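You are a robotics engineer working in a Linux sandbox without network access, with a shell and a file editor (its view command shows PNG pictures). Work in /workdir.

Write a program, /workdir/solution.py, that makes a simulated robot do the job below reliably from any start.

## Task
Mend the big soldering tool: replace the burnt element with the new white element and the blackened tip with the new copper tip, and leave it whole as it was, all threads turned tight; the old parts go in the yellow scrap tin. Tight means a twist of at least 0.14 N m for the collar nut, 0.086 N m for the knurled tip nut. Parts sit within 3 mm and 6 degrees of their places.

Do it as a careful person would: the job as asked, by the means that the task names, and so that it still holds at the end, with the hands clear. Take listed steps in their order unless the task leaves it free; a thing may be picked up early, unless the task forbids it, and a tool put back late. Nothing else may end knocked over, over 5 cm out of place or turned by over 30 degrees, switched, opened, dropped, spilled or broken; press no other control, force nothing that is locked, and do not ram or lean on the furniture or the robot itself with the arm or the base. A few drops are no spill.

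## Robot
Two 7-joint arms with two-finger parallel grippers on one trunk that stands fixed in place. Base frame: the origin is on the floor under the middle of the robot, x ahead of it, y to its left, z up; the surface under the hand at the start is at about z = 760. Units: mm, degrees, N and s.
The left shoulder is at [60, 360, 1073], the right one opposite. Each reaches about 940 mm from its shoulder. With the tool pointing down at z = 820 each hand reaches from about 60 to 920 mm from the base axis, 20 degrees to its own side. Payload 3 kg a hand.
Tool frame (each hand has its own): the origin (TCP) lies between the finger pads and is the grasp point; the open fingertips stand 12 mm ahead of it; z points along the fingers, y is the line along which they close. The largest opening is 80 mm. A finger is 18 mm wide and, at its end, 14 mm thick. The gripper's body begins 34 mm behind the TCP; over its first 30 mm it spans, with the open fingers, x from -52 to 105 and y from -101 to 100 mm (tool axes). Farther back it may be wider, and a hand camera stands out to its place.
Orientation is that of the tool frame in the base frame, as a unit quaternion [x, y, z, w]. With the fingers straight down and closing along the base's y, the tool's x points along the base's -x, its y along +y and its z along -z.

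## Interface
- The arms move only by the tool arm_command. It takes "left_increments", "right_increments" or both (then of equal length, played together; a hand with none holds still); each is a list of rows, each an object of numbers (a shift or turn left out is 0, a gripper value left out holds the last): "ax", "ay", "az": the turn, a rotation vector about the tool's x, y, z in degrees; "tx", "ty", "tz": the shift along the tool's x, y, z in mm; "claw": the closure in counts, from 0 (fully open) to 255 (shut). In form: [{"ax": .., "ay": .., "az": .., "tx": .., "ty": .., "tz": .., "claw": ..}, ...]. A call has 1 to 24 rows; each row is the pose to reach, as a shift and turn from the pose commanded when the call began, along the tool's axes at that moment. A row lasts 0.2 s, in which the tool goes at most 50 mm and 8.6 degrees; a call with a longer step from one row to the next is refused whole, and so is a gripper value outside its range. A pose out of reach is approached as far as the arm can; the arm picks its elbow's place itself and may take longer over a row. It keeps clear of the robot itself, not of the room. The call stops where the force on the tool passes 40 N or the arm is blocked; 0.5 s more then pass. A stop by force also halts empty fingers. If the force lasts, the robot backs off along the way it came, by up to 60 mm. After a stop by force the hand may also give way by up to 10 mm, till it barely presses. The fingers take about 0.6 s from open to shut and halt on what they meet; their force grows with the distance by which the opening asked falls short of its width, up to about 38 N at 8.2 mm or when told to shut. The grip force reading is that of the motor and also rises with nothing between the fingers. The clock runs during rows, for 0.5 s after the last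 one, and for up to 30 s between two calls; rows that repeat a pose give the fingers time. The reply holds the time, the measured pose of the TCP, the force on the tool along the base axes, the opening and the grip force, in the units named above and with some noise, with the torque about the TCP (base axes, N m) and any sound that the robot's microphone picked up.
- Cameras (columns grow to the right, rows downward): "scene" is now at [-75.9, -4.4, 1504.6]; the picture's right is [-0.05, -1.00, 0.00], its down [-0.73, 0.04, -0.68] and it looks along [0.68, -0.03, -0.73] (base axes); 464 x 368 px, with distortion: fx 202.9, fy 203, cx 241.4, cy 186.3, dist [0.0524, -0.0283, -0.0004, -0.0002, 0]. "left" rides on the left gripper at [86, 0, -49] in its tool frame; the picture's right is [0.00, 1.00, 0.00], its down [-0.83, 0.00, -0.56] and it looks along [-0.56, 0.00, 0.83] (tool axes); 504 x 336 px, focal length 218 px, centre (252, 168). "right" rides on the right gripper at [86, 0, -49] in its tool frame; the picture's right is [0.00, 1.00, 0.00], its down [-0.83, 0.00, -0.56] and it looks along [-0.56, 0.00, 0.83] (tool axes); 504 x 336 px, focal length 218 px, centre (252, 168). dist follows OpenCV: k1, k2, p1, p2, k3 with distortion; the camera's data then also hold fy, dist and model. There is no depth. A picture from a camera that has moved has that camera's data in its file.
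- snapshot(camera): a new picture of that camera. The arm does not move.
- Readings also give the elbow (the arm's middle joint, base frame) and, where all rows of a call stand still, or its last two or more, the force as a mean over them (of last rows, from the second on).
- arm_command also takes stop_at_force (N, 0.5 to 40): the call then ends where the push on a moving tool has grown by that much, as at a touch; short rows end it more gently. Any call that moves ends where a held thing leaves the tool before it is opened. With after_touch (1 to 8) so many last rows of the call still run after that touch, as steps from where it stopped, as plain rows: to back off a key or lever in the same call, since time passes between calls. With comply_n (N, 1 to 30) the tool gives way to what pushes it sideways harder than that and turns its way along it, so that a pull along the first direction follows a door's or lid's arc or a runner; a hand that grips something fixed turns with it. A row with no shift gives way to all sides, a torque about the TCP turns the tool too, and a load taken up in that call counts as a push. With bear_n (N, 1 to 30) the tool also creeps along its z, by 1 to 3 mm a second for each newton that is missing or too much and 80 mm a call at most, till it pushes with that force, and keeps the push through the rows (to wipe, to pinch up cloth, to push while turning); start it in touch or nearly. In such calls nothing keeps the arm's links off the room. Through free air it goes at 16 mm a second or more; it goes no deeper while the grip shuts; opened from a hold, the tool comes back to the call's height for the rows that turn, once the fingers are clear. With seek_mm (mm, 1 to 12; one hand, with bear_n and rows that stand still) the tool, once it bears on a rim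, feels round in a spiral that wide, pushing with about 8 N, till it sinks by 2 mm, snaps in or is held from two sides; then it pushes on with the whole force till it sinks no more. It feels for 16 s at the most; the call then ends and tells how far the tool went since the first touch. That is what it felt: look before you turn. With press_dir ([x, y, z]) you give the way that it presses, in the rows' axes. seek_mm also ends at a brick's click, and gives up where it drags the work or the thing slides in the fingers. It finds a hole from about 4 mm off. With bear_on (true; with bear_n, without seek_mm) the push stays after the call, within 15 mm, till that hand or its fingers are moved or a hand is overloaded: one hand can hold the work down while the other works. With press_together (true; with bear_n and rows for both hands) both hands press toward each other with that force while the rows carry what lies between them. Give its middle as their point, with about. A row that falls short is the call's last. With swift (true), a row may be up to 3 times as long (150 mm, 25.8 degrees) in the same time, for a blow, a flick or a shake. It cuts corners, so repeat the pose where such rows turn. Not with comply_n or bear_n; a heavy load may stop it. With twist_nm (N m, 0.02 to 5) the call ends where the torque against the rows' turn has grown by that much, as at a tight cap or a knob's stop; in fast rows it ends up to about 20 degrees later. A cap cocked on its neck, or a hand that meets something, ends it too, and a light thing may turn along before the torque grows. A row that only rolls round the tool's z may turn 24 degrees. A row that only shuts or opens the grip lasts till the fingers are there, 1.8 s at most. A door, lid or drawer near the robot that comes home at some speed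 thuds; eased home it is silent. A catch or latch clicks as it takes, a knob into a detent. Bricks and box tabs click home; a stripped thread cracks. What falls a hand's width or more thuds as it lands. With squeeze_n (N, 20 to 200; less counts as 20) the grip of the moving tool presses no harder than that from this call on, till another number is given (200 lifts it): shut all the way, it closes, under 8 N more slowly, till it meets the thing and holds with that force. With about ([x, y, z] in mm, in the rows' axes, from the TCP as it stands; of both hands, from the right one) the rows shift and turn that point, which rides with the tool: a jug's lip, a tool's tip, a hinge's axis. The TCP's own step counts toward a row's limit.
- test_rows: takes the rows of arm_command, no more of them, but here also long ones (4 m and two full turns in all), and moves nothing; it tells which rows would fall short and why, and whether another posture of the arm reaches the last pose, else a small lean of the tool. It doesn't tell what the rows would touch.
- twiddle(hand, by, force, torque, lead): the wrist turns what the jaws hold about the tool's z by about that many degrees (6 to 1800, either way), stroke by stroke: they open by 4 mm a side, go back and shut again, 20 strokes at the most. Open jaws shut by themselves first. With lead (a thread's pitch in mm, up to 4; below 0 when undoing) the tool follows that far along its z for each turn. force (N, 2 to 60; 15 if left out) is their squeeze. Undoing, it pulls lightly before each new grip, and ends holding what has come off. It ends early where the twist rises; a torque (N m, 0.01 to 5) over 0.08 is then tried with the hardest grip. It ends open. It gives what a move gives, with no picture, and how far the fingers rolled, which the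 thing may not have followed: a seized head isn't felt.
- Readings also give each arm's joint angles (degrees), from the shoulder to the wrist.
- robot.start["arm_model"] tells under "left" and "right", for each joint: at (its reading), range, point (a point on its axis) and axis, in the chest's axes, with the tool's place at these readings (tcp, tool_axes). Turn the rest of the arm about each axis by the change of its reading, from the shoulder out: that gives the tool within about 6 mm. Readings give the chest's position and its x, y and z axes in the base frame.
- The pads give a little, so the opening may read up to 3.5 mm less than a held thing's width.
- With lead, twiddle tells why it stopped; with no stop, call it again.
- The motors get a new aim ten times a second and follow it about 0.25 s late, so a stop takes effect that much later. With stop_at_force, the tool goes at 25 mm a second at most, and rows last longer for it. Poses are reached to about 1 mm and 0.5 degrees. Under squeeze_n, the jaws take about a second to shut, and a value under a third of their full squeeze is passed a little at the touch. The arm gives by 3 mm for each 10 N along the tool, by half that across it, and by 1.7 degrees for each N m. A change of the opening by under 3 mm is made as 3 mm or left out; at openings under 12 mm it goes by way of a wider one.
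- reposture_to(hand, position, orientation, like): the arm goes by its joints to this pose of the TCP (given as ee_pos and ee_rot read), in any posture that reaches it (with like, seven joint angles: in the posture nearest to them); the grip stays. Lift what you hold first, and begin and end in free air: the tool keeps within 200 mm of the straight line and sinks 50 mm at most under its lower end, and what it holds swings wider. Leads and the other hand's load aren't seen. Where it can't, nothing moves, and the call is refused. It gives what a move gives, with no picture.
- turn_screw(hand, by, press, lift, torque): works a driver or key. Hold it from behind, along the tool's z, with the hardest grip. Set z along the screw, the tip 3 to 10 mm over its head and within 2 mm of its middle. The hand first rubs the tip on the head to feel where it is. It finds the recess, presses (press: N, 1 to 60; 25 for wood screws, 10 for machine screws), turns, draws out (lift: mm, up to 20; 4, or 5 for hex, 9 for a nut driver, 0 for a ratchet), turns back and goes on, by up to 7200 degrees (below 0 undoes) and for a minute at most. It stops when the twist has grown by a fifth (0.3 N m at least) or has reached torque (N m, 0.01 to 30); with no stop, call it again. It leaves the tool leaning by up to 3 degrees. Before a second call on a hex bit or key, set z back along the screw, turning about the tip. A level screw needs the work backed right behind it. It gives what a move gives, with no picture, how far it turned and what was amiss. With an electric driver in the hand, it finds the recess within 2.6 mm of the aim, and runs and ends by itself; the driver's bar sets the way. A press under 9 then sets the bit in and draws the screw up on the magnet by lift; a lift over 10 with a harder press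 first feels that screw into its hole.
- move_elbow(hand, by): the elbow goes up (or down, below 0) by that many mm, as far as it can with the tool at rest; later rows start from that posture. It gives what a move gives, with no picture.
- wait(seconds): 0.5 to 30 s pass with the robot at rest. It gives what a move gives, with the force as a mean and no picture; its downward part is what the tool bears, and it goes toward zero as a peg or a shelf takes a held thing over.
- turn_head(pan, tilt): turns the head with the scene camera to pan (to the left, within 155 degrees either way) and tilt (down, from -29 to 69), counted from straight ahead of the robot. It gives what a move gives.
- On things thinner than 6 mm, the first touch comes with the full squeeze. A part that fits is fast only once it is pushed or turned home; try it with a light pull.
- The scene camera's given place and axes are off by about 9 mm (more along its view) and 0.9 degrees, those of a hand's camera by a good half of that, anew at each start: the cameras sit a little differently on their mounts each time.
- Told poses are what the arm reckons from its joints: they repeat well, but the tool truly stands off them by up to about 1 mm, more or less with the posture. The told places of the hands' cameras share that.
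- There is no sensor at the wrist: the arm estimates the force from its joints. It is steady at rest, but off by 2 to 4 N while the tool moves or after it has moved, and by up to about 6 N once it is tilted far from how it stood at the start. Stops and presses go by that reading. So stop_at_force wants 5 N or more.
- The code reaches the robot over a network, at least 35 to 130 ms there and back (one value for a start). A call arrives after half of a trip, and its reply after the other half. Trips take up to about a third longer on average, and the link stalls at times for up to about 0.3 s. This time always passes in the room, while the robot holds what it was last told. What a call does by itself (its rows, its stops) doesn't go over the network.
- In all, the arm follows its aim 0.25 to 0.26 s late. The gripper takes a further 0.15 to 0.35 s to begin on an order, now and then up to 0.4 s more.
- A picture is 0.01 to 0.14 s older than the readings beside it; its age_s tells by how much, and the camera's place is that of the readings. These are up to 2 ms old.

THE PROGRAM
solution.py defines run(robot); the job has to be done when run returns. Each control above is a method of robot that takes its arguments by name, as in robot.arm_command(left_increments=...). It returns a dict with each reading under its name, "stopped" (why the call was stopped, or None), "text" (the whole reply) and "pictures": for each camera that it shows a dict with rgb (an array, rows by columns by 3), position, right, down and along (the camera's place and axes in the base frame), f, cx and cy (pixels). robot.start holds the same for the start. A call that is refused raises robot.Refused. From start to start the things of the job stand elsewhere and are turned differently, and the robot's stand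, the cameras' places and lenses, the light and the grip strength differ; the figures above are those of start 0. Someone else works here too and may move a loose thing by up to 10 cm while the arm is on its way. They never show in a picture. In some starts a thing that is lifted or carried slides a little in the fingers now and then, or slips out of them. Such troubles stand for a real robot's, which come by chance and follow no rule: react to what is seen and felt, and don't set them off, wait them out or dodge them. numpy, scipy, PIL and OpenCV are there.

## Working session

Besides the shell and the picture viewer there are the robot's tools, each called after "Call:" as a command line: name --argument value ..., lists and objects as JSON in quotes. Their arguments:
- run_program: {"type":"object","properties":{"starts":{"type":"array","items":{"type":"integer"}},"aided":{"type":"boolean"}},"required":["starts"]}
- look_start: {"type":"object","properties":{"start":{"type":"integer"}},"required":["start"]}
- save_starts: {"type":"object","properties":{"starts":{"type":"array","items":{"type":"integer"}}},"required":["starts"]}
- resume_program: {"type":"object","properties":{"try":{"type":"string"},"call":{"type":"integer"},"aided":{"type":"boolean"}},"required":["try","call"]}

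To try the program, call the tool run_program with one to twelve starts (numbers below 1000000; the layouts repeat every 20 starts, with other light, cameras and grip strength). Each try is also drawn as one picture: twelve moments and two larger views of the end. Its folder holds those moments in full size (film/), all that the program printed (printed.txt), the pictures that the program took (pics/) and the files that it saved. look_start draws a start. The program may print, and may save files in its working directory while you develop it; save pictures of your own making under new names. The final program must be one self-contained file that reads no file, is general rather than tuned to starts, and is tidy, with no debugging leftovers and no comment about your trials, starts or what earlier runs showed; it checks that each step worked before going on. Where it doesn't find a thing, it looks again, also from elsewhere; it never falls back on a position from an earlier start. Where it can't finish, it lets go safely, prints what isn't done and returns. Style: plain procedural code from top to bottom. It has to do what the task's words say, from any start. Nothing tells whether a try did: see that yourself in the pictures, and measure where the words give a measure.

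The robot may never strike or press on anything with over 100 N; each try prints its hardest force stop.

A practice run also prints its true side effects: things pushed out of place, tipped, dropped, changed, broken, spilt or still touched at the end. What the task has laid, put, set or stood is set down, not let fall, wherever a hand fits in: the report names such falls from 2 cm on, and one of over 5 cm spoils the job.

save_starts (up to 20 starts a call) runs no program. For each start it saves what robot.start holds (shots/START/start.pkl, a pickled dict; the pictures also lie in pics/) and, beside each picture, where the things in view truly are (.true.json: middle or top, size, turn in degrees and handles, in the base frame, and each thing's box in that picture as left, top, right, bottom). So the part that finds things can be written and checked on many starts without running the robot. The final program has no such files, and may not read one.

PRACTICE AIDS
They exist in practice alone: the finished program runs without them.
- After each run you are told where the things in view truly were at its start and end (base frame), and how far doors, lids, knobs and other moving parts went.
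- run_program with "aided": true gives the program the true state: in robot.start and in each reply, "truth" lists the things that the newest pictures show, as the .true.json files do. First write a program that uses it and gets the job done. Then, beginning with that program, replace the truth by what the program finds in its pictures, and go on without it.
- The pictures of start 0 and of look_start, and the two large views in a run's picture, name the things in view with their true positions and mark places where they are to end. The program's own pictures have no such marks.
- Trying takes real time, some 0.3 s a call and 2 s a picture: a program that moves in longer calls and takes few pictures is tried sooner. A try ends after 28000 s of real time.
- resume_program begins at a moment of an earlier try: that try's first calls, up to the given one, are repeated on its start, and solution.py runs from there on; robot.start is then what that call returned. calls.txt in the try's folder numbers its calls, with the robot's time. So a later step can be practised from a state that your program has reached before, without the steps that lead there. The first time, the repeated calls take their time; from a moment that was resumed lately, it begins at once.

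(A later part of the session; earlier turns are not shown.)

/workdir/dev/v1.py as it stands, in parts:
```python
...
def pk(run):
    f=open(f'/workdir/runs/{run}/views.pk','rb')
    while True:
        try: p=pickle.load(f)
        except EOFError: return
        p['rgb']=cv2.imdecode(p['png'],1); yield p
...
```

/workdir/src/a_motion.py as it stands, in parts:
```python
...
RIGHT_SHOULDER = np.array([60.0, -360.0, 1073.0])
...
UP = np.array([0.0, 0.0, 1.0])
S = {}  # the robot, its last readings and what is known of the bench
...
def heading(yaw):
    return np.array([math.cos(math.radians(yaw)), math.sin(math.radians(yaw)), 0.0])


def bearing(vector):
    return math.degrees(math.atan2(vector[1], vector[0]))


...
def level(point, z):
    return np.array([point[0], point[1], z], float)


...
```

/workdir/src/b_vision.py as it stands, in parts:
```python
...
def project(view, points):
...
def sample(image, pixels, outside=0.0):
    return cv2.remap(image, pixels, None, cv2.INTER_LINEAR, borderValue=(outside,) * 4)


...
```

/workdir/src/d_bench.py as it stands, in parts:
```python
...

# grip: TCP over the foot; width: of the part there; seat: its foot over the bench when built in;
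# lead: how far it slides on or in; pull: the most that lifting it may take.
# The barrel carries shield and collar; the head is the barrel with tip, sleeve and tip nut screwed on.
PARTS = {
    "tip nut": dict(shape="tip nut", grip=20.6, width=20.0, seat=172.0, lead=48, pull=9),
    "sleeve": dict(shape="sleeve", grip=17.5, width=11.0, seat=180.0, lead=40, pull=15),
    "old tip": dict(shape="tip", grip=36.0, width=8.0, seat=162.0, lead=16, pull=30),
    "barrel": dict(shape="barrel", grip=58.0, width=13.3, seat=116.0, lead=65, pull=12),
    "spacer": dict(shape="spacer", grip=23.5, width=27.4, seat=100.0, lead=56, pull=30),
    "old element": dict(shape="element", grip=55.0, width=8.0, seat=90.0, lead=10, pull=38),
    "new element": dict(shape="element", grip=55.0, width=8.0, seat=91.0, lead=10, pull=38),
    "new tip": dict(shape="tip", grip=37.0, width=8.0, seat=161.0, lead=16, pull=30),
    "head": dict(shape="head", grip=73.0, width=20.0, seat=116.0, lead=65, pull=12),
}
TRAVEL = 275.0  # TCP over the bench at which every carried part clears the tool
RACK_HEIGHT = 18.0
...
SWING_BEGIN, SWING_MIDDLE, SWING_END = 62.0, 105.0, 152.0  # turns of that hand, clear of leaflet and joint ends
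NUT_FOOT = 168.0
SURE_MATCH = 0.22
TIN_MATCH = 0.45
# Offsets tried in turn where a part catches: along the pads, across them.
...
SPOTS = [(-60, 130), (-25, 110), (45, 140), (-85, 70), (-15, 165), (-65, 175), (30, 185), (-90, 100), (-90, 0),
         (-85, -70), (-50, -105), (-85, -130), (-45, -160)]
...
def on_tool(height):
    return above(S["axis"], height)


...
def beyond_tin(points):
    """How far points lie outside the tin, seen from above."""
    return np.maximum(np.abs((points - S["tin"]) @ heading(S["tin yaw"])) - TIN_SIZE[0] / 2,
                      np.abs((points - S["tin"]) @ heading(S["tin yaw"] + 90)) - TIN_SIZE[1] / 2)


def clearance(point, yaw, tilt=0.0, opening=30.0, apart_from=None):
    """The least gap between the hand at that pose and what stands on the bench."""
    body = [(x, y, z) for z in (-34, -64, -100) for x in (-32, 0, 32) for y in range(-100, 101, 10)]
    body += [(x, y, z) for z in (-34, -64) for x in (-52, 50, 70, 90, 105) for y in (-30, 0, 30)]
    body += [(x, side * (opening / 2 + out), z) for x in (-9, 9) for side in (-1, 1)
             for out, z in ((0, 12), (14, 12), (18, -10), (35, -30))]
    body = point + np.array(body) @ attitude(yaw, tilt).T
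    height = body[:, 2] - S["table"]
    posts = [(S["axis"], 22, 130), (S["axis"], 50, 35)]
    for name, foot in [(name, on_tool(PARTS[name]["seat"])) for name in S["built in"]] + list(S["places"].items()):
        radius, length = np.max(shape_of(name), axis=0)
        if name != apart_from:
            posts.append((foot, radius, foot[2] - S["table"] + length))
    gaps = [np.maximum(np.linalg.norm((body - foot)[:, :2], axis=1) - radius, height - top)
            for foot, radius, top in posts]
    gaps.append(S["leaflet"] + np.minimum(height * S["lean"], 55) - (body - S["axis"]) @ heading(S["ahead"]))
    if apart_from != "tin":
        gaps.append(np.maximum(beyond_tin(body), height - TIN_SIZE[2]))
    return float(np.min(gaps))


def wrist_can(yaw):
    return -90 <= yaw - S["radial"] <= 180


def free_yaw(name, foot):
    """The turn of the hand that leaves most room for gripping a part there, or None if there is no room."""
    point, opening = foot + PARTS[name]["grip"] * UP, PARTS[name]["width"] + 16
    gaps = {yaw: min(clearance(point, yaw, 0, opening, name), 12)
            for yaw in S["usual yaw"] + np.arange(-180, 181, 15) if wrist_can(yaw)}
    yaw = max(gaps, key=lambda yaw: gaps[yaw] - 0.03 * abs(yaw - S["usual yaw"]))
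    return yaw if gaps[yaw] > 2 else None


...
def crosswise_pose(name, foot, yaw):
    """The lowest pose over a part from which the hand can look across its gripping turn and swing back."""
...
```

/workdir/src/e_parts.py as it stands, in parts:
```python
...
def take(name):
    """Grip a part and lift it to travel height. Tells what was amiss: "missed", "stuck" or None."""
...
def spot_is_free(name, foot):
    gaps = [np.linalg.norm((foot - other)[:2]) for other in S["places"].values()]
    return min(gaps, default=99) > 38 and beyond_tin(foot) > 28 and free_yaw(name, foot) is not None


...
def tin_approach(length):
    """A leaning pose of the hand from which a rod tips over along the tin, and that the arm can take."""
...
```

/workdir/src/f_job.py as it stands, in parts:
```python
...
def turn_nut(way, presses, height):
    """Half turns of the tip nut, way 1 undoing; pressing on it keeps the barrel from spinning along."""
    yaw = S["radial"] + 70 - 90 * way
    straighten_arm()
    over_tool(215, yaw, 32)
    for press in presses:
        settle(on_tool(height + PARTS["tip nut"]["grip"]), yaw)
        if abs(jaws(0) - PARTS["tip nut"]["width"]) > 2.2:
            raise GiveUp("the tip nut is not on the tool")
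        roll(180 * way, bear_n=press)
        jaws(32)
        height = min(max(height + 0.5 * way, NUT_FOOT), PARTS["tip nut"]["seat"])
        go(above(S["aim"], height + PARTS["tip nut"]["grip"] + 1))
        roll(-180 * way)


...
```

```bash
cd /workdir; mkdir -p old/src_040 && cp src/*.py old/src_040/ && python3 - <<'E'
import re
def sub(f, a, b, n=1):
    s=open(f).read(); assert s.count(a)>=1, (f,a); 
    if n==1: assert s.count(a)==1,(f,a,s.count(a))
    open(f,'w').write(s.replace(a,b))
d='src/d_bench.py'; e='src/e_parts.py'; j='src/f_job.py'
sub(d,'''# grip: TCP over the foot; width: of the part there; seat: its foot over the bench when built in;
# lead: how far it slides on or in; pull: the most that lifting it may take.
# The barrel carries shield and collar; the head is the barrel with tip, sleeve and tip nut screwed on.
PARTS = {
    "tip nut": dict(shape="tip nut", grip=20.6, width=20.0, seat=172.0, lead=48, pull=9),
    "sleeve": dict(shape="sleeve", grip=17.5, width=11.0, seat=180.0, lead=40, pull=15),
    "old tip": dict(shape="tip", grip=36.0, width=8.0, seat=162.0, lead=16, pull=30),
    "barrel": dict(shape="barrel", grip=58.0, width=13.3, seat=116.0, lead=65, pull=12),
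    "spacer": dict(shape="spacer", grip=23.5, width=27.4, seat=100.0, lead=56, pull=30),
    "old element": dict(shape="element", grip=55.0, width=8.0, seat=90.0, lead=10, pull=38),
    "new element": dict(shape="element", grip=55.0, width=8.0, seat=91.0, lead=10, pull=38),
    "new tip": dict(shape="tip", grip=37.0, width=8.0, seat=161.0, lead=16, pull=30),
    "head": dict(shape="head", grip=73.0, width=20.0, seat=116.0, lead=65, pull=12),
}
''','''# grip: TCP over the foot; tilt: of the hand; width: of the part there; seat: its foot over the bench when built in;
# lead: how far it slides on or in; pull: the most that lifting it may take.
# The barrel carries shield and collar; the head is the barrel with tip, sleeve and tip nut screwed on.
# Only a leaning hand reaches well down the spacer without its palm meeting the element.
PARTS = {
    "tip nut": dict(shape="tip nut", grip=17.5, tilt=0, width=20.0, seat=172.0, lead=48, pull=9),
    "sleeve": dict(shape="sleeve", grip=17.5, tilt=0, width=11.0, seat=180.0, lead=40, pull=15),
    "old tip": dict(shape="tip", grip=36.0, tilt=0, width=8.0, seat=162.0, lead=16, pull=30),
    "barrel": dict(shape="barrel", grip=58.0, tilt=0, width=13.3, seat=116.0, lead=65, pull=12),
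    "spacer": dict(shape="spacer", grip=19.5, tilt=-36, width=27.4, seat=100.0, lead=56, pull=30),
    "old element": dict(shape="element", grip=55.0, tilt=0, width=8.0, seat=90.0, lead=10, pull=38),
    "new element": dict(shape="element", grip=55.0, tilt=0, width=8.0, seat=91.0, lead=10, pull=38),
    "new tip": dict(shape="tip", grip=37.0, tilt=0, width=8.0, seat=161.0, lead=16, pull=30),
    "head": dict(shape="head", grip=73.0, tilt=0, width=20.0, seat=116.0, lead=65, pull=12),
}
''')
sub(d,'''NUT_FOOT = 168.0
''','''NUT_FOOT = 168.0
NUT_GRIP = 20.6  # for turning, with the palm clear of the tip
''')
sub(j,'PARTS["tip nut"]["grip"]','NUT_GRIP',2)
sub(d,'''    body += [(x, side * (opening''','''    body += [(x, y, z) for z in (-130, -160, -190) for x in (-50, 0, 50) for y in (-50, -20, 20, 50)]
    body += [(x, side * (opening''')
sub(d,'''def wrist_can(yaw):
    return -90 <= yaw - S["radial"] <= 180
''','''def wrist_can(yaw):
    return -90 <= yaw - S["radial"] <= 180


def held_tilt():
    return PARTS[S["holding"]]["tilt"] if S["holding"] else 0
''')
sub(d,'''    point, opening = foot + PARTS[name]["grip"] * UP, PARTS[name]["width"] + 16
    gaps = {yaw: min(clearance(point, yaw, 0, opening, name), 12)
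            for yaw in S["usual yaw"] + np.arange(-180, 181, 15) if wrist_can(yaw)}
''','''    point, tilt = foot + PARTS[name]["grip"] * UP, PARTS[name]["tilt"]
    gaps = {yaw: min(clearance(point, yaw, tilt, PARTS[name]["width"] + 16, name), 12)
            for yaw in S["usual yaw"] + np.arange(-180, 181, 15)
            if wrist_can(yaw) and (not tilt or yaw - S["radial"] < 100)}
''')
E
cat > dev/room.py <<'E'
import sys,glob
for f in sorted(glob.glob('/workdir/src/[a-y]_*.py')): exec(''.join(l for l in open(f) if '#DBG' not in l))
np.set_printoptions(precision=1,suppress=True)
LAY=[((450,-50),0,(-41,193),-96),((450,-150),0,(-29,210),89),((636,-141),-45,(-68,160),-90),((601,-106),-45,(-58,141),196),((530,-35),-45,(-66,115),221),((530,-177),-45,(-68,160),-90),((495,-71),-45,(-68,160),-90)]
def setup(T,u,tin,ty):
    S.clear(); S.update(table=760.,axis=np.array([*T,851.]),ahead=u,leaflet=110,lean=0.73,places={},holding=None)
    S['radial']=bearing(S['axis']-RIGHT_SHOULDER); S['rack side']=1; S['usual yaw']=u+35
    uv=lambda a,b:on_tool(0)+a*heading(u)+b*heading(u+90)
    S['tin']=uv(*tin); S['tin yaw']=ty+u
    S['places']={'new element':uv(30,100),'new tip':uv(30,140)}
    S['built in']={"tip nut", "sleeve", "old tip", "barrel", "spacer", "old element"}
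    return uv
if __name__=='__main__':
  rng=np.random.default_rng(0)
  for L in LAY:
    uv=setup(*L); out=[]
    for name in ('tip nut','sleeve','old tip','barrel','spacer'):
        S['built in'].discard(name)
        if name=='old tip': continue
        for a,b in SPOTS:
            f=uv(a,-b)
            if spot_is_free(name,f):
                y=free_yaw(name,f); out.append('%s %s y%d g%.0f'%(name,(a,b),y-L[1],clearance(f+PARTS[name]['grip']*UP,y,PARTS[name]['tilt'],PARTS[name]['width']+16,name))); S['places'][name]=f; break
    print(L[0],*out,sep=' | ')
    res=[]; base=S['places']['spacer'].copy(); del S['places']['new element']
    for k in range(150):
        f=base+rng.uniform(30,100)*heading(rng.uniform(0,360)); d=f-on_tool(0)
        if d@heading(L[1])<-110 or d@heading(L[1]+90)<-215 or np.linalg.norm(d)<70 or beyond_tin(f)<20 or min(np.linalg.norm(f-p) for n,p in S['places'].items() if n!='spacer')<40: continue
        a=free_yaw('spacer',f) is not None
        old=dict(PARTS['spacer']); PARTS['spacer'].update(grip=23.5,tilt=0); b=free_yaw('spacer',f) is not None; PARTS['spacer'].update(old)
        res.append((a,b))
    print('     moved: room tilted/straight',np.mean(res,0).round(2).tolist(),len(res))
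E
python3 dev/room.py
```

```text
(450, -50) | tip nut (-60, 130) y35 g33 | sleeve (-25, 110) y35 g16 | barrel (45, 140) y35 g20 | spacer (-15, 165) y125 g4
     moved: room tilted/straight [0.37, 0.54] 67
(450, -150) | tip nut (-60, 130) y35 g33 | sleeve (-25, 110) y35 g16 | barrel (45, 140) y35 g20 | spacer (-15, 165) y125 g4
     moved: room tilted/straight [0.68, 0.64] 59
(636, -141) | tip nut (-60, 130) y35 g33 | sleeve (-25, 110) y35 g16 | barrel (45, 140) y35 g20 | spacer (-85, 70) y155 g17
     moved: room tilted/straight [0.7, 0.87] 23
(601, -106) | tip nut (-60, 130) y35 g33 | sleeve (-25, 110) y35 g16 | barrel (45, 140) y35 g20 | spacer (-85, 70) y155 g17
     moved: room tilted/straight [0.64, 0.92] 36
(530, -35) | tip nut (-60, 130) y35 g33 | sleeve (-25, 110) y35 g16 | barrel (45, 140) y35 g20 | spacer (-85, 70) y170 g18
     moved: room tilted/straight [0.61, 0.82] 38
(530, -177) | tip nut (-60, 130) y35 g33 | sleeve (-25, 110) y35 g16 | barrel (45, 140) y35 g20 | spacer (-85, 70) y155 g17
     moved: room tilted/straight [0.51, 0.83] 35
(495, -71) | tip nut (-60, 130) y35 g33 | sleeve (-25, 110) y35 g16 | barrel (45, 140) y35 g20 | spacer (-85, 70) y155 g17
     moved: room tilted/straight [0.54, 0.84] 37
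```

```bash
cd /workdir; cat > dev/room2.py <<'E'
from room import *
def gap(name,f):
    p=f+PARTS[name]['grip']*UP; t=PARTS[name]['tilt']
    c=[(min(clearance(p,y,t,PARTS[name]['width']+16,name),30),-abs(y-S['usual yaw']),y-S['ahead']) for y in S['usual yaw']+np.arange(-180,181,15) if wrist_can(y) and (not t or y-S['radial']<100)]
    return max(c)
for others in ([(-60,130),(-25,110),(45,140)],[(-85,60),(-90,0),(45,140)],[(-15,110),(-20,170),(45,140)],[(-90,55),(-95,0),(50,170)]):
    print(others)
    for b in (-30,0,30,70,100,130,160,185):
        row=[]
        for a in (-95,-80,-60,-40,-15,10):
            g=[]
            for L in (LAY[0],LAY[1],LAY[2],LAY[4]):
                uv=setup(*L); S['built in']={'old element'}
                for n,s in zip(('tip nut','sleeve','barrel'),others): S['places'][n]=uv(s[0],-s[1])
                f=uv(a,-b)
                g.append(gap('spacer',f) if min(np.linalg.norm(f-p) for p in S['places'].values())>38 else (-9,0,0))
            row.append('%3d(%4d)'%(min(g)[0],min(g)[2]))
        print('  b',b,*row)
E
cd dev; python3 room2.py; cd ..; grep -h -B1 -A3 "SEARCH" runs/036_start61/log.txt runs/036_start62/log.txt | grep -E "SEARCH|HIGH|CLOSE" | cut -c1-150; grep -hE "HIGH (sleeve|tip nut)" runs/036_start6[12]/log.txt; grep -ohE "(sleeve|knurled):[0-9]+,-?[0-9]+,76[0-9]" runs/036_start61/log.txt | uniq | tail -8
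```

```text
[(-60, 130), (-25, 110), (45, 140)]
  b -30  -2( 140)   0( 155) -14( 110) -16( 125) -19(  95) -19(  50)
  b 0   6( 140)  -6( 125) -18(  35) -18(  35) -24(   5) -26(   5)
  b 30   2( 125)  -6( 125) -16(  95) -18(  35) -18(  50) -17( 125)
  b 70  -3( 125)  -7(  35) -14( -40) -13( -10) -14( -10) -15(  35)
  b 100   0( -40)  -9(   0)  -9(   0)  -9(   0)  -9(   0)  -9(   0)
  b 130  -9(   0)  -9(   0)  -9(   0)  -9(   0)  -9(   0)  -9(   0)
  b 160  11(  20)  -9(   0)  -9(   0)  -9(   0)   3( 125)  -6(  65)
  b 185  11(   5)  11(  20)  10(  50)   3( 125)  -1( 125)  -7( -40)
[(-85, 60), (-90, 0), (45, 140)]
  b -30  -9(   0)  -9(   0) -14( 110) -16( 125) -19(  95) -19(  50)
  b 0  -9(   0)  -9(   0)  -9(   0) -18(  35) -24(   5) -26(   5)
  b 30  -9(   0)  -9(   0) -16(  95) -18(  35) -18(  50) -17( 125)
  b 70  -9(   0)  -9(   0)  -9(   0) -13( -10) -14( -10) -15(  35)
  b 100   4(  80)   5( 155)  -4( 155)  -5(  65) -10(  80) -11(  95)
  b 130  13( 155)  13(  20)   3( -40)   1( 110)  -8( 125)  -9(   0)
  b 160  24( -10)  19( -10)  15( 125)   6( 125)   3( 125)  -6(  65)
  b 185  30( 125)  23(   5)  14(  20)   3( 125)  -1( 125)  -7( -40)
[(-15, 110), (-20, 170), (45, 140)]
  b -30  -2( 140)   0( 155) -14( 110) -16( 125) -19(  95) -19(  50)
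  b 0   6( 140)  -6( 125) -18(  35) -18(  35) -24(   5) -26(   5)
  b 30   2( 125)  -6( 125) -16(  95) -18(  35) -18(  50) -17( 125)
  b 70  -3( 125)  -7(  35) -14( -40) -13( -10) -14( -10) -15(  35)
  b 100   4(  80)   0( -40)  -4( 155)  -9(   0)  -9(   0)  -9(   0)
  b 130  15(  95)   7(  95)   0( -40)  -9(   0)  -9(   0)  -9(   0)
  b 160  20( 125)  17( 125)  10( 125)  -9(   0)  -9(   0)  -9(   0)
  b 185  21( 125)  11( 125)  10(  50)  -9(   0)  -9(   0)  -9(   0)
[(-90, 55), (-95, 0), (50, 170)]
  b -30  -9(   0)  -9(   0) -14( 110) -16( 125) -19(  95) -19(  50)
  b 0  -9(   0)  -9(   0)  -9(   0) -18(  35) -24(   5) -26(   5)
  b 30  -9(   0)  -9(   0) -16(  95) -18(  35) -18(  50) -17( 125)
  b 70  -9(   0)  -9(   0)  -9(   0) -13( -10) -14( -10) -15(  35)
  b 100   4(  80)   5( 155)  -4( 155)  -5(  65) -10(  80) -11(  95)
  b 130  11(  20)  13(  20)  11( 155)   1( 110)  -8( -40)  -2(  95)
  b 160  24( -10)  21( -10)  17( 110)  14( 110)  13( 125)  -2( 125)
  b 185  30(   5)  30( 125)  24( 125)  13( 125)   3( 125)  -9(  65)
  # SEARCH sleeve [ 356.7 -176.5  759.9] 0.32
  # SEARCH tip nut [ 438.  -133.   760.9] 0.48
  # HIGH sleeve [-0.1 -1.2 -0.1] 0.45 872.0175111657039 79.7577005276652 -10.242299472334807
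  # HIGH sleeve [-5.9 -2.9  0.1] 0.06 872.0175111657039 79.7577005276652 -10.242299472334807
  # HIGH sleeve [ 0.8 -0.1 -0.1] 0.34 872.0175111657039 79.7577005276652 -10.242299472334807
  # HIGH tip nut [-0.2  1.3 -0.2] 0.50 872.0175111657039 79.7577005276652 -10.242299472334807
  # HIGH sleeve [ 0.9 -1.   0.1] 0.50 872.5974476642173 125.04249485871794 35.042494858717944
  # HIGH tip nut [ 0.7 -0.8  0.3] 0.47 872.5974476642173 125.04249485871794 35.042494858717944
  # HIGH tip nut [-2.6 -7.9 -0.2] 0.06 872.5974476642173 125.04249485871794 35.042494858717944
  # HIGH tip nut [ 0.2 -0.1  0. ] 0.45 965.5974476642173 170.04249485871793 80.04249485871794
knurled:360,-119,760
sleeve:400,-129,763
sleeve:400,-129,760
sleeve:399,-131,760
sleeve:357,-177,760
sleeve:357,-177,766
knurled:360,-118,760
knurled:360,-118,766
```

```bash
cd /workdir; cat > dev/room3.py <<'E'
from room import *
import room
def gap(name,f):
    y=free_yaw(name,f)
    if y is None: return name+' NONE'
    return '%s y%d g%.0f x%d'%(name,y-S['ahead'],clearance(f+PARTS[name]['grip']*UP,y,PARTS[name]['tilt'],PARTS[name]['width']+16,name),crosswise_pose(name,f,y)[0][2]-760)
class R:
    def test_rows(s,**k): return {'text':''}
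def tinap(l):
    S.update(robot=R(),aim=np.zeros(3),aim_rot=np.eye(3),yaw=0)
    p,y,t=tin_approach(l); return 'tin y%d t%d g%.0f'%(y-S['ahead'],t,clearance(p,y,t,apart_from='tin'))
for spots in ([(-85,65),(-90,5),(45,140),(-80,165)],[(-60,130),(-25,110),(45,140),(-90,175)],[(-90,75),(-25,110),(45,150),(-80,170)],[(-5,115),(-90,60),(55,165),(-85,165)]):
  print(spots)
  for L in (LAY[0],LAY[1],LAY[2],LAY[3],LAY[4]):
    uv=setup(*L); out=[]; sp=dict(zip(('tip nut','sleeve','barrel','spacer'),spots))
    for name in ('tip nut','sleeve','old tip','barrel','spacer','old element'):
        S['built in'].discard(name)
        if 'old' in name: out.append(tinap(PARTS[name]['grip'])); continue
        f=uv(sp[name][0],-sp[name][1]); out.append(gap(name,f)); S['places'][name]=f
    out.append('\n      back')
    for name in ('new element','spacer','barrel','new tip','sleeve','tip nut'):
        out.append(gap(name,S['places'][name])); del S['places'][name]; S['built in'].add(name)
    print('  ',L[0],*out,sep='|')
E
cd dev; python3 room3.py
```

```text
[(-85, 65), (-90, 5), (45, 140), (-80, 165)]
  |(450, -50)|tip nut y35 g16 x205|sleeve y20 g13 x175|tin y94 t-30 g33|barrel y35 g20 x112|spacer y50 g14 x112|tin y84 t-30 g39|
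      back|new element y110 g11 x112|spacer y50 g14 x112|barrel y35 g20 x112|new tip y35 g15 x112|sleeve y20 g13 x175|tip nut y35 g16 x205
  |(450, -150)|tip nut y35 g16 x205|sleeve y20 g13 x175|tin y89 t-30 g40|barrel y35 g20 x112|spacer y50 g14 x112|tin y89 t-30 g48|
      back|new element y110 g11 x112|spacer y50 g14 x112|barrel y35 g20 x112|new tip y-10 g16 x112|sleeve y20 g13 x175|tip nut y35 g16 x205
  |(636, -141)|tip nut y35 g16 x205|sleeve y20 g13 x205|tin y90 t-30 g23|barrel y35 g20 x112|spacer y50 g14 x112|tin y90 t-30 g33|
      back|new element y110 g11 x112|spacer y50 g14 x112|barrel y35 g20 x112|new tip y35 g36 x112|sleeve y20 g13 x205|tip nut y35 g16 x205
  |(601, -106)|tip nut y35 g16 x205|sleeve y20 g13 x205|tin y196 t-30 g25|barrel y35 g20 x112|spacer y50 g14 x112|tin y196 t-30 g30|
      back|new element y110 g11 x112|spacer y50 g14 x112|barrel y35 g20 x112|new tip y20 g14 x112|sleeve y20 g13 x205|tip nut y35 g16 x205
  |(530, -35)|tip nut y35 g16 x205|sleeve y20 g13 x205|tin y211 t-30 g11|barrel y35 g20 x112|spacer y50 g14 x112|tin y191 t-30 g21|
      back|new element y110 g11 x112|spacer y50 g14 x112|barrel y35 g20 x112|new tip y35 g19 x112|sleeve y20 g13 x205|tip nut y35 g16 x205
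[(-60, 130), (-25, 110), (45, 140), (-90, 175)]
  |(450, -50)|tip nut y35 g33 x112|sleeve y35 g16 x112|tin y94 t-30 g33|barrel y35 g20 x112|spacer y5 g11 x112|tin y84 t-30 g39|
      back|new element y110 g11 x112|spacer y5 g11 x112|barrel y35 g20 x112|new tip y35 g15 x112|sleeve y35 g16 x112|tip nut y35 g33 x112
  |(450, -150)|tip nut y35 g33 x112|sleeve y35 g16 x112|tin y89 t-30 g40|barrel y35 g20 x112|spacer y5 g11 x112|tin y89 t-30 g48|
      back|new element y110 g11 x112|spacer y5 g11 x112|barrel y35 g20 x112|new tip y-10 g16 x112|sleeve y35 g16 x112|tip nut y35 g33 x112
  |(636, -141)|tip nut y35 g33 x112|sleeve y35 g16 x112|tin y90 t-30 g23|barrel y35 g20 x112|spacer y5 g11 x112|tin y90 t-30 g33|
      back|new element y110 g11 x112|spacer y5 g11 x112|barrel y35 g20 x112|new tip y35 g36 x112|sleeve y35 g16 x112|tip nut y35 g33 x112
  |(601, -106)|tip nut y35 g33 x112|sleeve y35 g16 x112|tin y196 t-30 g25|barrel y35 g20 x112|spacer y5 g11 x112|tin y196 t-30 g30|
      back|new element y110 g11 x112|spacer y5 g11 x112|barrel y35 g20 x112|new tip y20 g14 x112|sleeve y35 g16 x112|tip nut y35 g33 x112
  |(530, -35)|tip nut y35 g33 x112|sleeve y35 g16 x112|tin y211 t-30 g11|barrel y35 g20 x112|spacer y5 g11 x112|tin y191 t-30 g21|
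      back|new element y110 g11 x112|spacer y5 g11 x112|barrel y35 g20 x112|new tip y35 g19 x112|sleeve y35 g16 x112|tip nut y35 g33 x112
[(-90, 75), (-25, 110), (45, 150), (-80, 170)]
  |(450, -50)|tip nut y35 g16 x175|sleeve y35 g16 x112|tin y94 t-30 g33|barrel y35 g30 x112|spacer y35 g11 x112|tin y84 t-30 g39|
      back|new element y110 g11 x112|spacer y35 g11 x112|barrel y35 g30 x112|new tip y35 g15 x112|sleeve y35 g16 x112|tip nut y35 g16 x175
  |(450, -150)|tip nut y35 g16 x175|sleeve y35 g16 x112|tin y89 t-30 g40|barrel y35 g30 x112|spacer y35 g11 x112|tin y89 t-30 g48|
      back|new element y110 g11 x112|spacer y35 g11 x112|barrel y35 g30 x112|new tip y-10 g16 x112|sleeve y35 g16 x112|tip nut y35 g16 x175
  |(636, -141)|tip nut y35 g16 x175|sleeve y35 g16 x112|tin y90 t-30 g23|barrel y35 g30 x112|spacer y35 g11 x112|tin y90 t-30 g33|
      back|new element y110 g11 x112|spacer y35 g11 x112|barrel y35 g30 x112|new tip y35 g36 x112|sleeve y35 g16 x112|tip nut y35 g16 x175
  |(601, -106)|tip nut y35 g16 x175|sleeve y35 g16 x112|tin y196 t-30 g25|barrel y35 g30 x112|spacer y35 g11 x112|tin y196 t-30 g30|
      back|new element y110 g11 x112|spacer y35 g11 x112|barrel y35 g30 x112|new tip y20 g14 x112|sleeve y35 g16 x112|tip nut y35 g16 x175
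  |(530, -35)|tip nut y35 g16 x175|sleeve y35 g16 x112|tin y211 t-30 g11|barrel y35 g30 x112|spacer y35 g11 x112|tin y191 t-30 g21|
      back|new element y110 g11 x112|spacer y35 g11 x112|barrel y35 g30 x112|new tip y35 g19 x112|sleeve y35 g16 x112|tip nut y35 g16 x175
[(-5, 115), (-90, 60), (55, 165), (-85, 165)]
  |(450, -50)|tip nut y35 g16 x112|sleeve y35 g16 x205|tin y94 t-30 g33|barrel y35 g26 x112|spacer y5 g15 x112|tin y84 t-30 g39|
      back|new element y110 g11 x112|spacer y5 g15 x112|barrel y35 g26 x112|new tip y35 g15 x112|sleeve y35 g16 x205|tip nut y35 g16 x112
  |(450, -150)|tip nut y35 g16 x112|sleeve y35 g16 x205|tin y89 t-30 g40|barrel y35 g26 x112|spacer y5 g15 x112|tin y89 t-30 g48|
      back|new element y110 g11 x112|spacer y5 g15 x112|barrel y35 g26 x112|new tip y-10 g16 x112|sleeve y35 g16 x205|tip nut y35 g16 x112
  |(636, -141)|tip nut y35 g16 x112|sleeve y35 g16 x205|tin y90 t-30 g23|barrel y35 g26 x275|spacer y5 g15 x112|tin y90 t-30 g33|
      back|new element y110 g11 x112|spacer y5 g15 x112|barrel y35 g26 x275|new tip y35 g36 x112|sleeve y35 g16 x205|tip nut y35 g16 x112
  |(601, -106)|tip nut y35 g16 x112|sleeve y35 g16 x205|tin y196 t-30 g25|barrel y35 g26 x275|spacer y5 g15 x112|tin y196 t-30 g30|
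      back|new element y110 g11 x112|spacer y5 g15 x112|barrel y35 g26 x275|new tip y20 g14 x112|sleeve y35 g16 x205|tip nut y35 g16 x112
  |(530, -35)|tip nut y35 g16 x112|sleeve y35 g16 x205|tin y211 t-30 g11|barrel y35 g26 x275|spacer y5 g15 x112|tin y191 t-30 g21|
      back|new element y110 g11 x112|spacer y5 g15 x112|barrel y35 g26 x275|new tip y35 g19 x112|sleeve y35 g16 x205|tip nut y35 g16 x112
```

```bash
cd /workdir; cat dev/v1.py | head -30; cat > dev/v6.py <<'E'
from v1 import *
import glob
ims=[]
for run in ('040_start80','040_start82','040_start85','040_start88','040_start89','040_start91','036_start63','036_start64','036_start73'):
    V=pk(run); last=V[-1]['S']; ax=last['axis']; u=last['ahead']; tb=last['table']
    us=np.arange(-200,330,1.5); vs=np.arange(300,-320,-1.5)
    P=level(ax,tb)+us[:,None,None]*heading(u)+vs[None,:,None]*heading(u+90)
    acc=[]
    for v in [v for v in V if v['cam']=='right'][:10]:
        im=sample(v['rgb'].astype(np.float32),project(v,P),np.nan); q=project(v,P); im[q[...,1]>225]=np.nan; acc.append(im)
    im=np.nan_to_num(np.nanmedian(acc,0)).astype(np.uint8).copy()
    for a,b in ((-90,180),(-60,130),(-18,108),(45,140)): cv2.circle(im,(int((300+b)/1.5),int((a+200)/1.5)),9,(255,0,0),1)
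    ims.append(im[::-1])
im=np.vstack([np.hstack(ims[i:i+3]) for i in (0,3,6)])
cv2.imwrite('/workdir/pics/v6.png',im[...,::-1])
E
cd dev; python3 v6.py 2>&1 | tail -3
```

```text
from lib import *
import collections
def pk(run):
    f=open(f'/workdir/runs/{run}/views.pk','rb')
    while True:
        try: p=pickle.load(f)
        except EOFError: return
        p['rgb']=cv2.imdecode(p['png'],1); yield p
def tin_filling(view, tin, yaw):
    spots = grid(50, 2.0)
    spots = spots[np.abs(spots[:, 1]) <= 28]
    floor = tin + 8 * UP + spots[:, :1] * heading(yaw) + spots[:, 1:2] * heading(yaw + 90)
    y = sample(yellowness(view), project(view, floor[None]))[0]
    return 4 * np.sum(y < 0.5 * np.percentile(y, 75)), round(float(np.percentile(y,75)),2)
if __name__=='__main__':
  D=collections.defaultdict(list)
  for d in sorted(glob.glob('/workdir/runs/02[45]*')):
    run=os.path.basename(d); o=[]
    for p in pk(run):
        s=p['S']
        if 'check_hold' in p['who']:
            v=prepared(p,s['mount']); n=s['holding']
            sh={'barrel':HANGING_BARREL,'new element':SHAPES['element'],'new tip':SHAPES['tip']}.get(n) or SHAPES[n]
            ft=s['pos']+s['rot']@s['held foot']
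            z,m=height_of([v],sh,ft,14); z0,m0=height_of([v],sh,ft,2)
            D[n].append('%.1f/%.2f'%(z-ft[2],m)+('' if abs(z-ft[2])<2 else '(%.2f)'%m0))
        if 'find_tin' in p['who']:
            v=prepared(p,s['mount']); t,y,m=spot_tin([v],level(s['tin'],s['table']),130); o.append((tin_filling(v,t,y),round(m,2)))
    print(run,*o)
  for k,v in D.items(): print(k,*v)
    V=pk(run); last=V[-1]['S']; ax=last['axis']; u=last['ahead']; tb=last['table']
                    ~^^^^
TypeError: 'generator' object is not subscriptable
```

```bash
cd /workdir/dev; sed -i 's/V=pk(run);/V=list(pk(run));/' v6.py; python3 v6.py 2>&1 | tail -3
```

```text
                                          ~~~~~~~^^^^^
  File "<string>", line 40, in project
KeyError: 'eye'
```

View /workdir/pics/v6.png

```text
The path /workdir/pics/v6.png does not exist. Please provide a valid path.
```

```bash
cd /workdir/dev; sed -i "s/        im=sample(v\['rgb'\]/        v=prepared(v,last['mount']); im=sample(v['rgb']/" v6.py; python3 v6.py 2>&1 | tail -3
```

```text
(no output)
```

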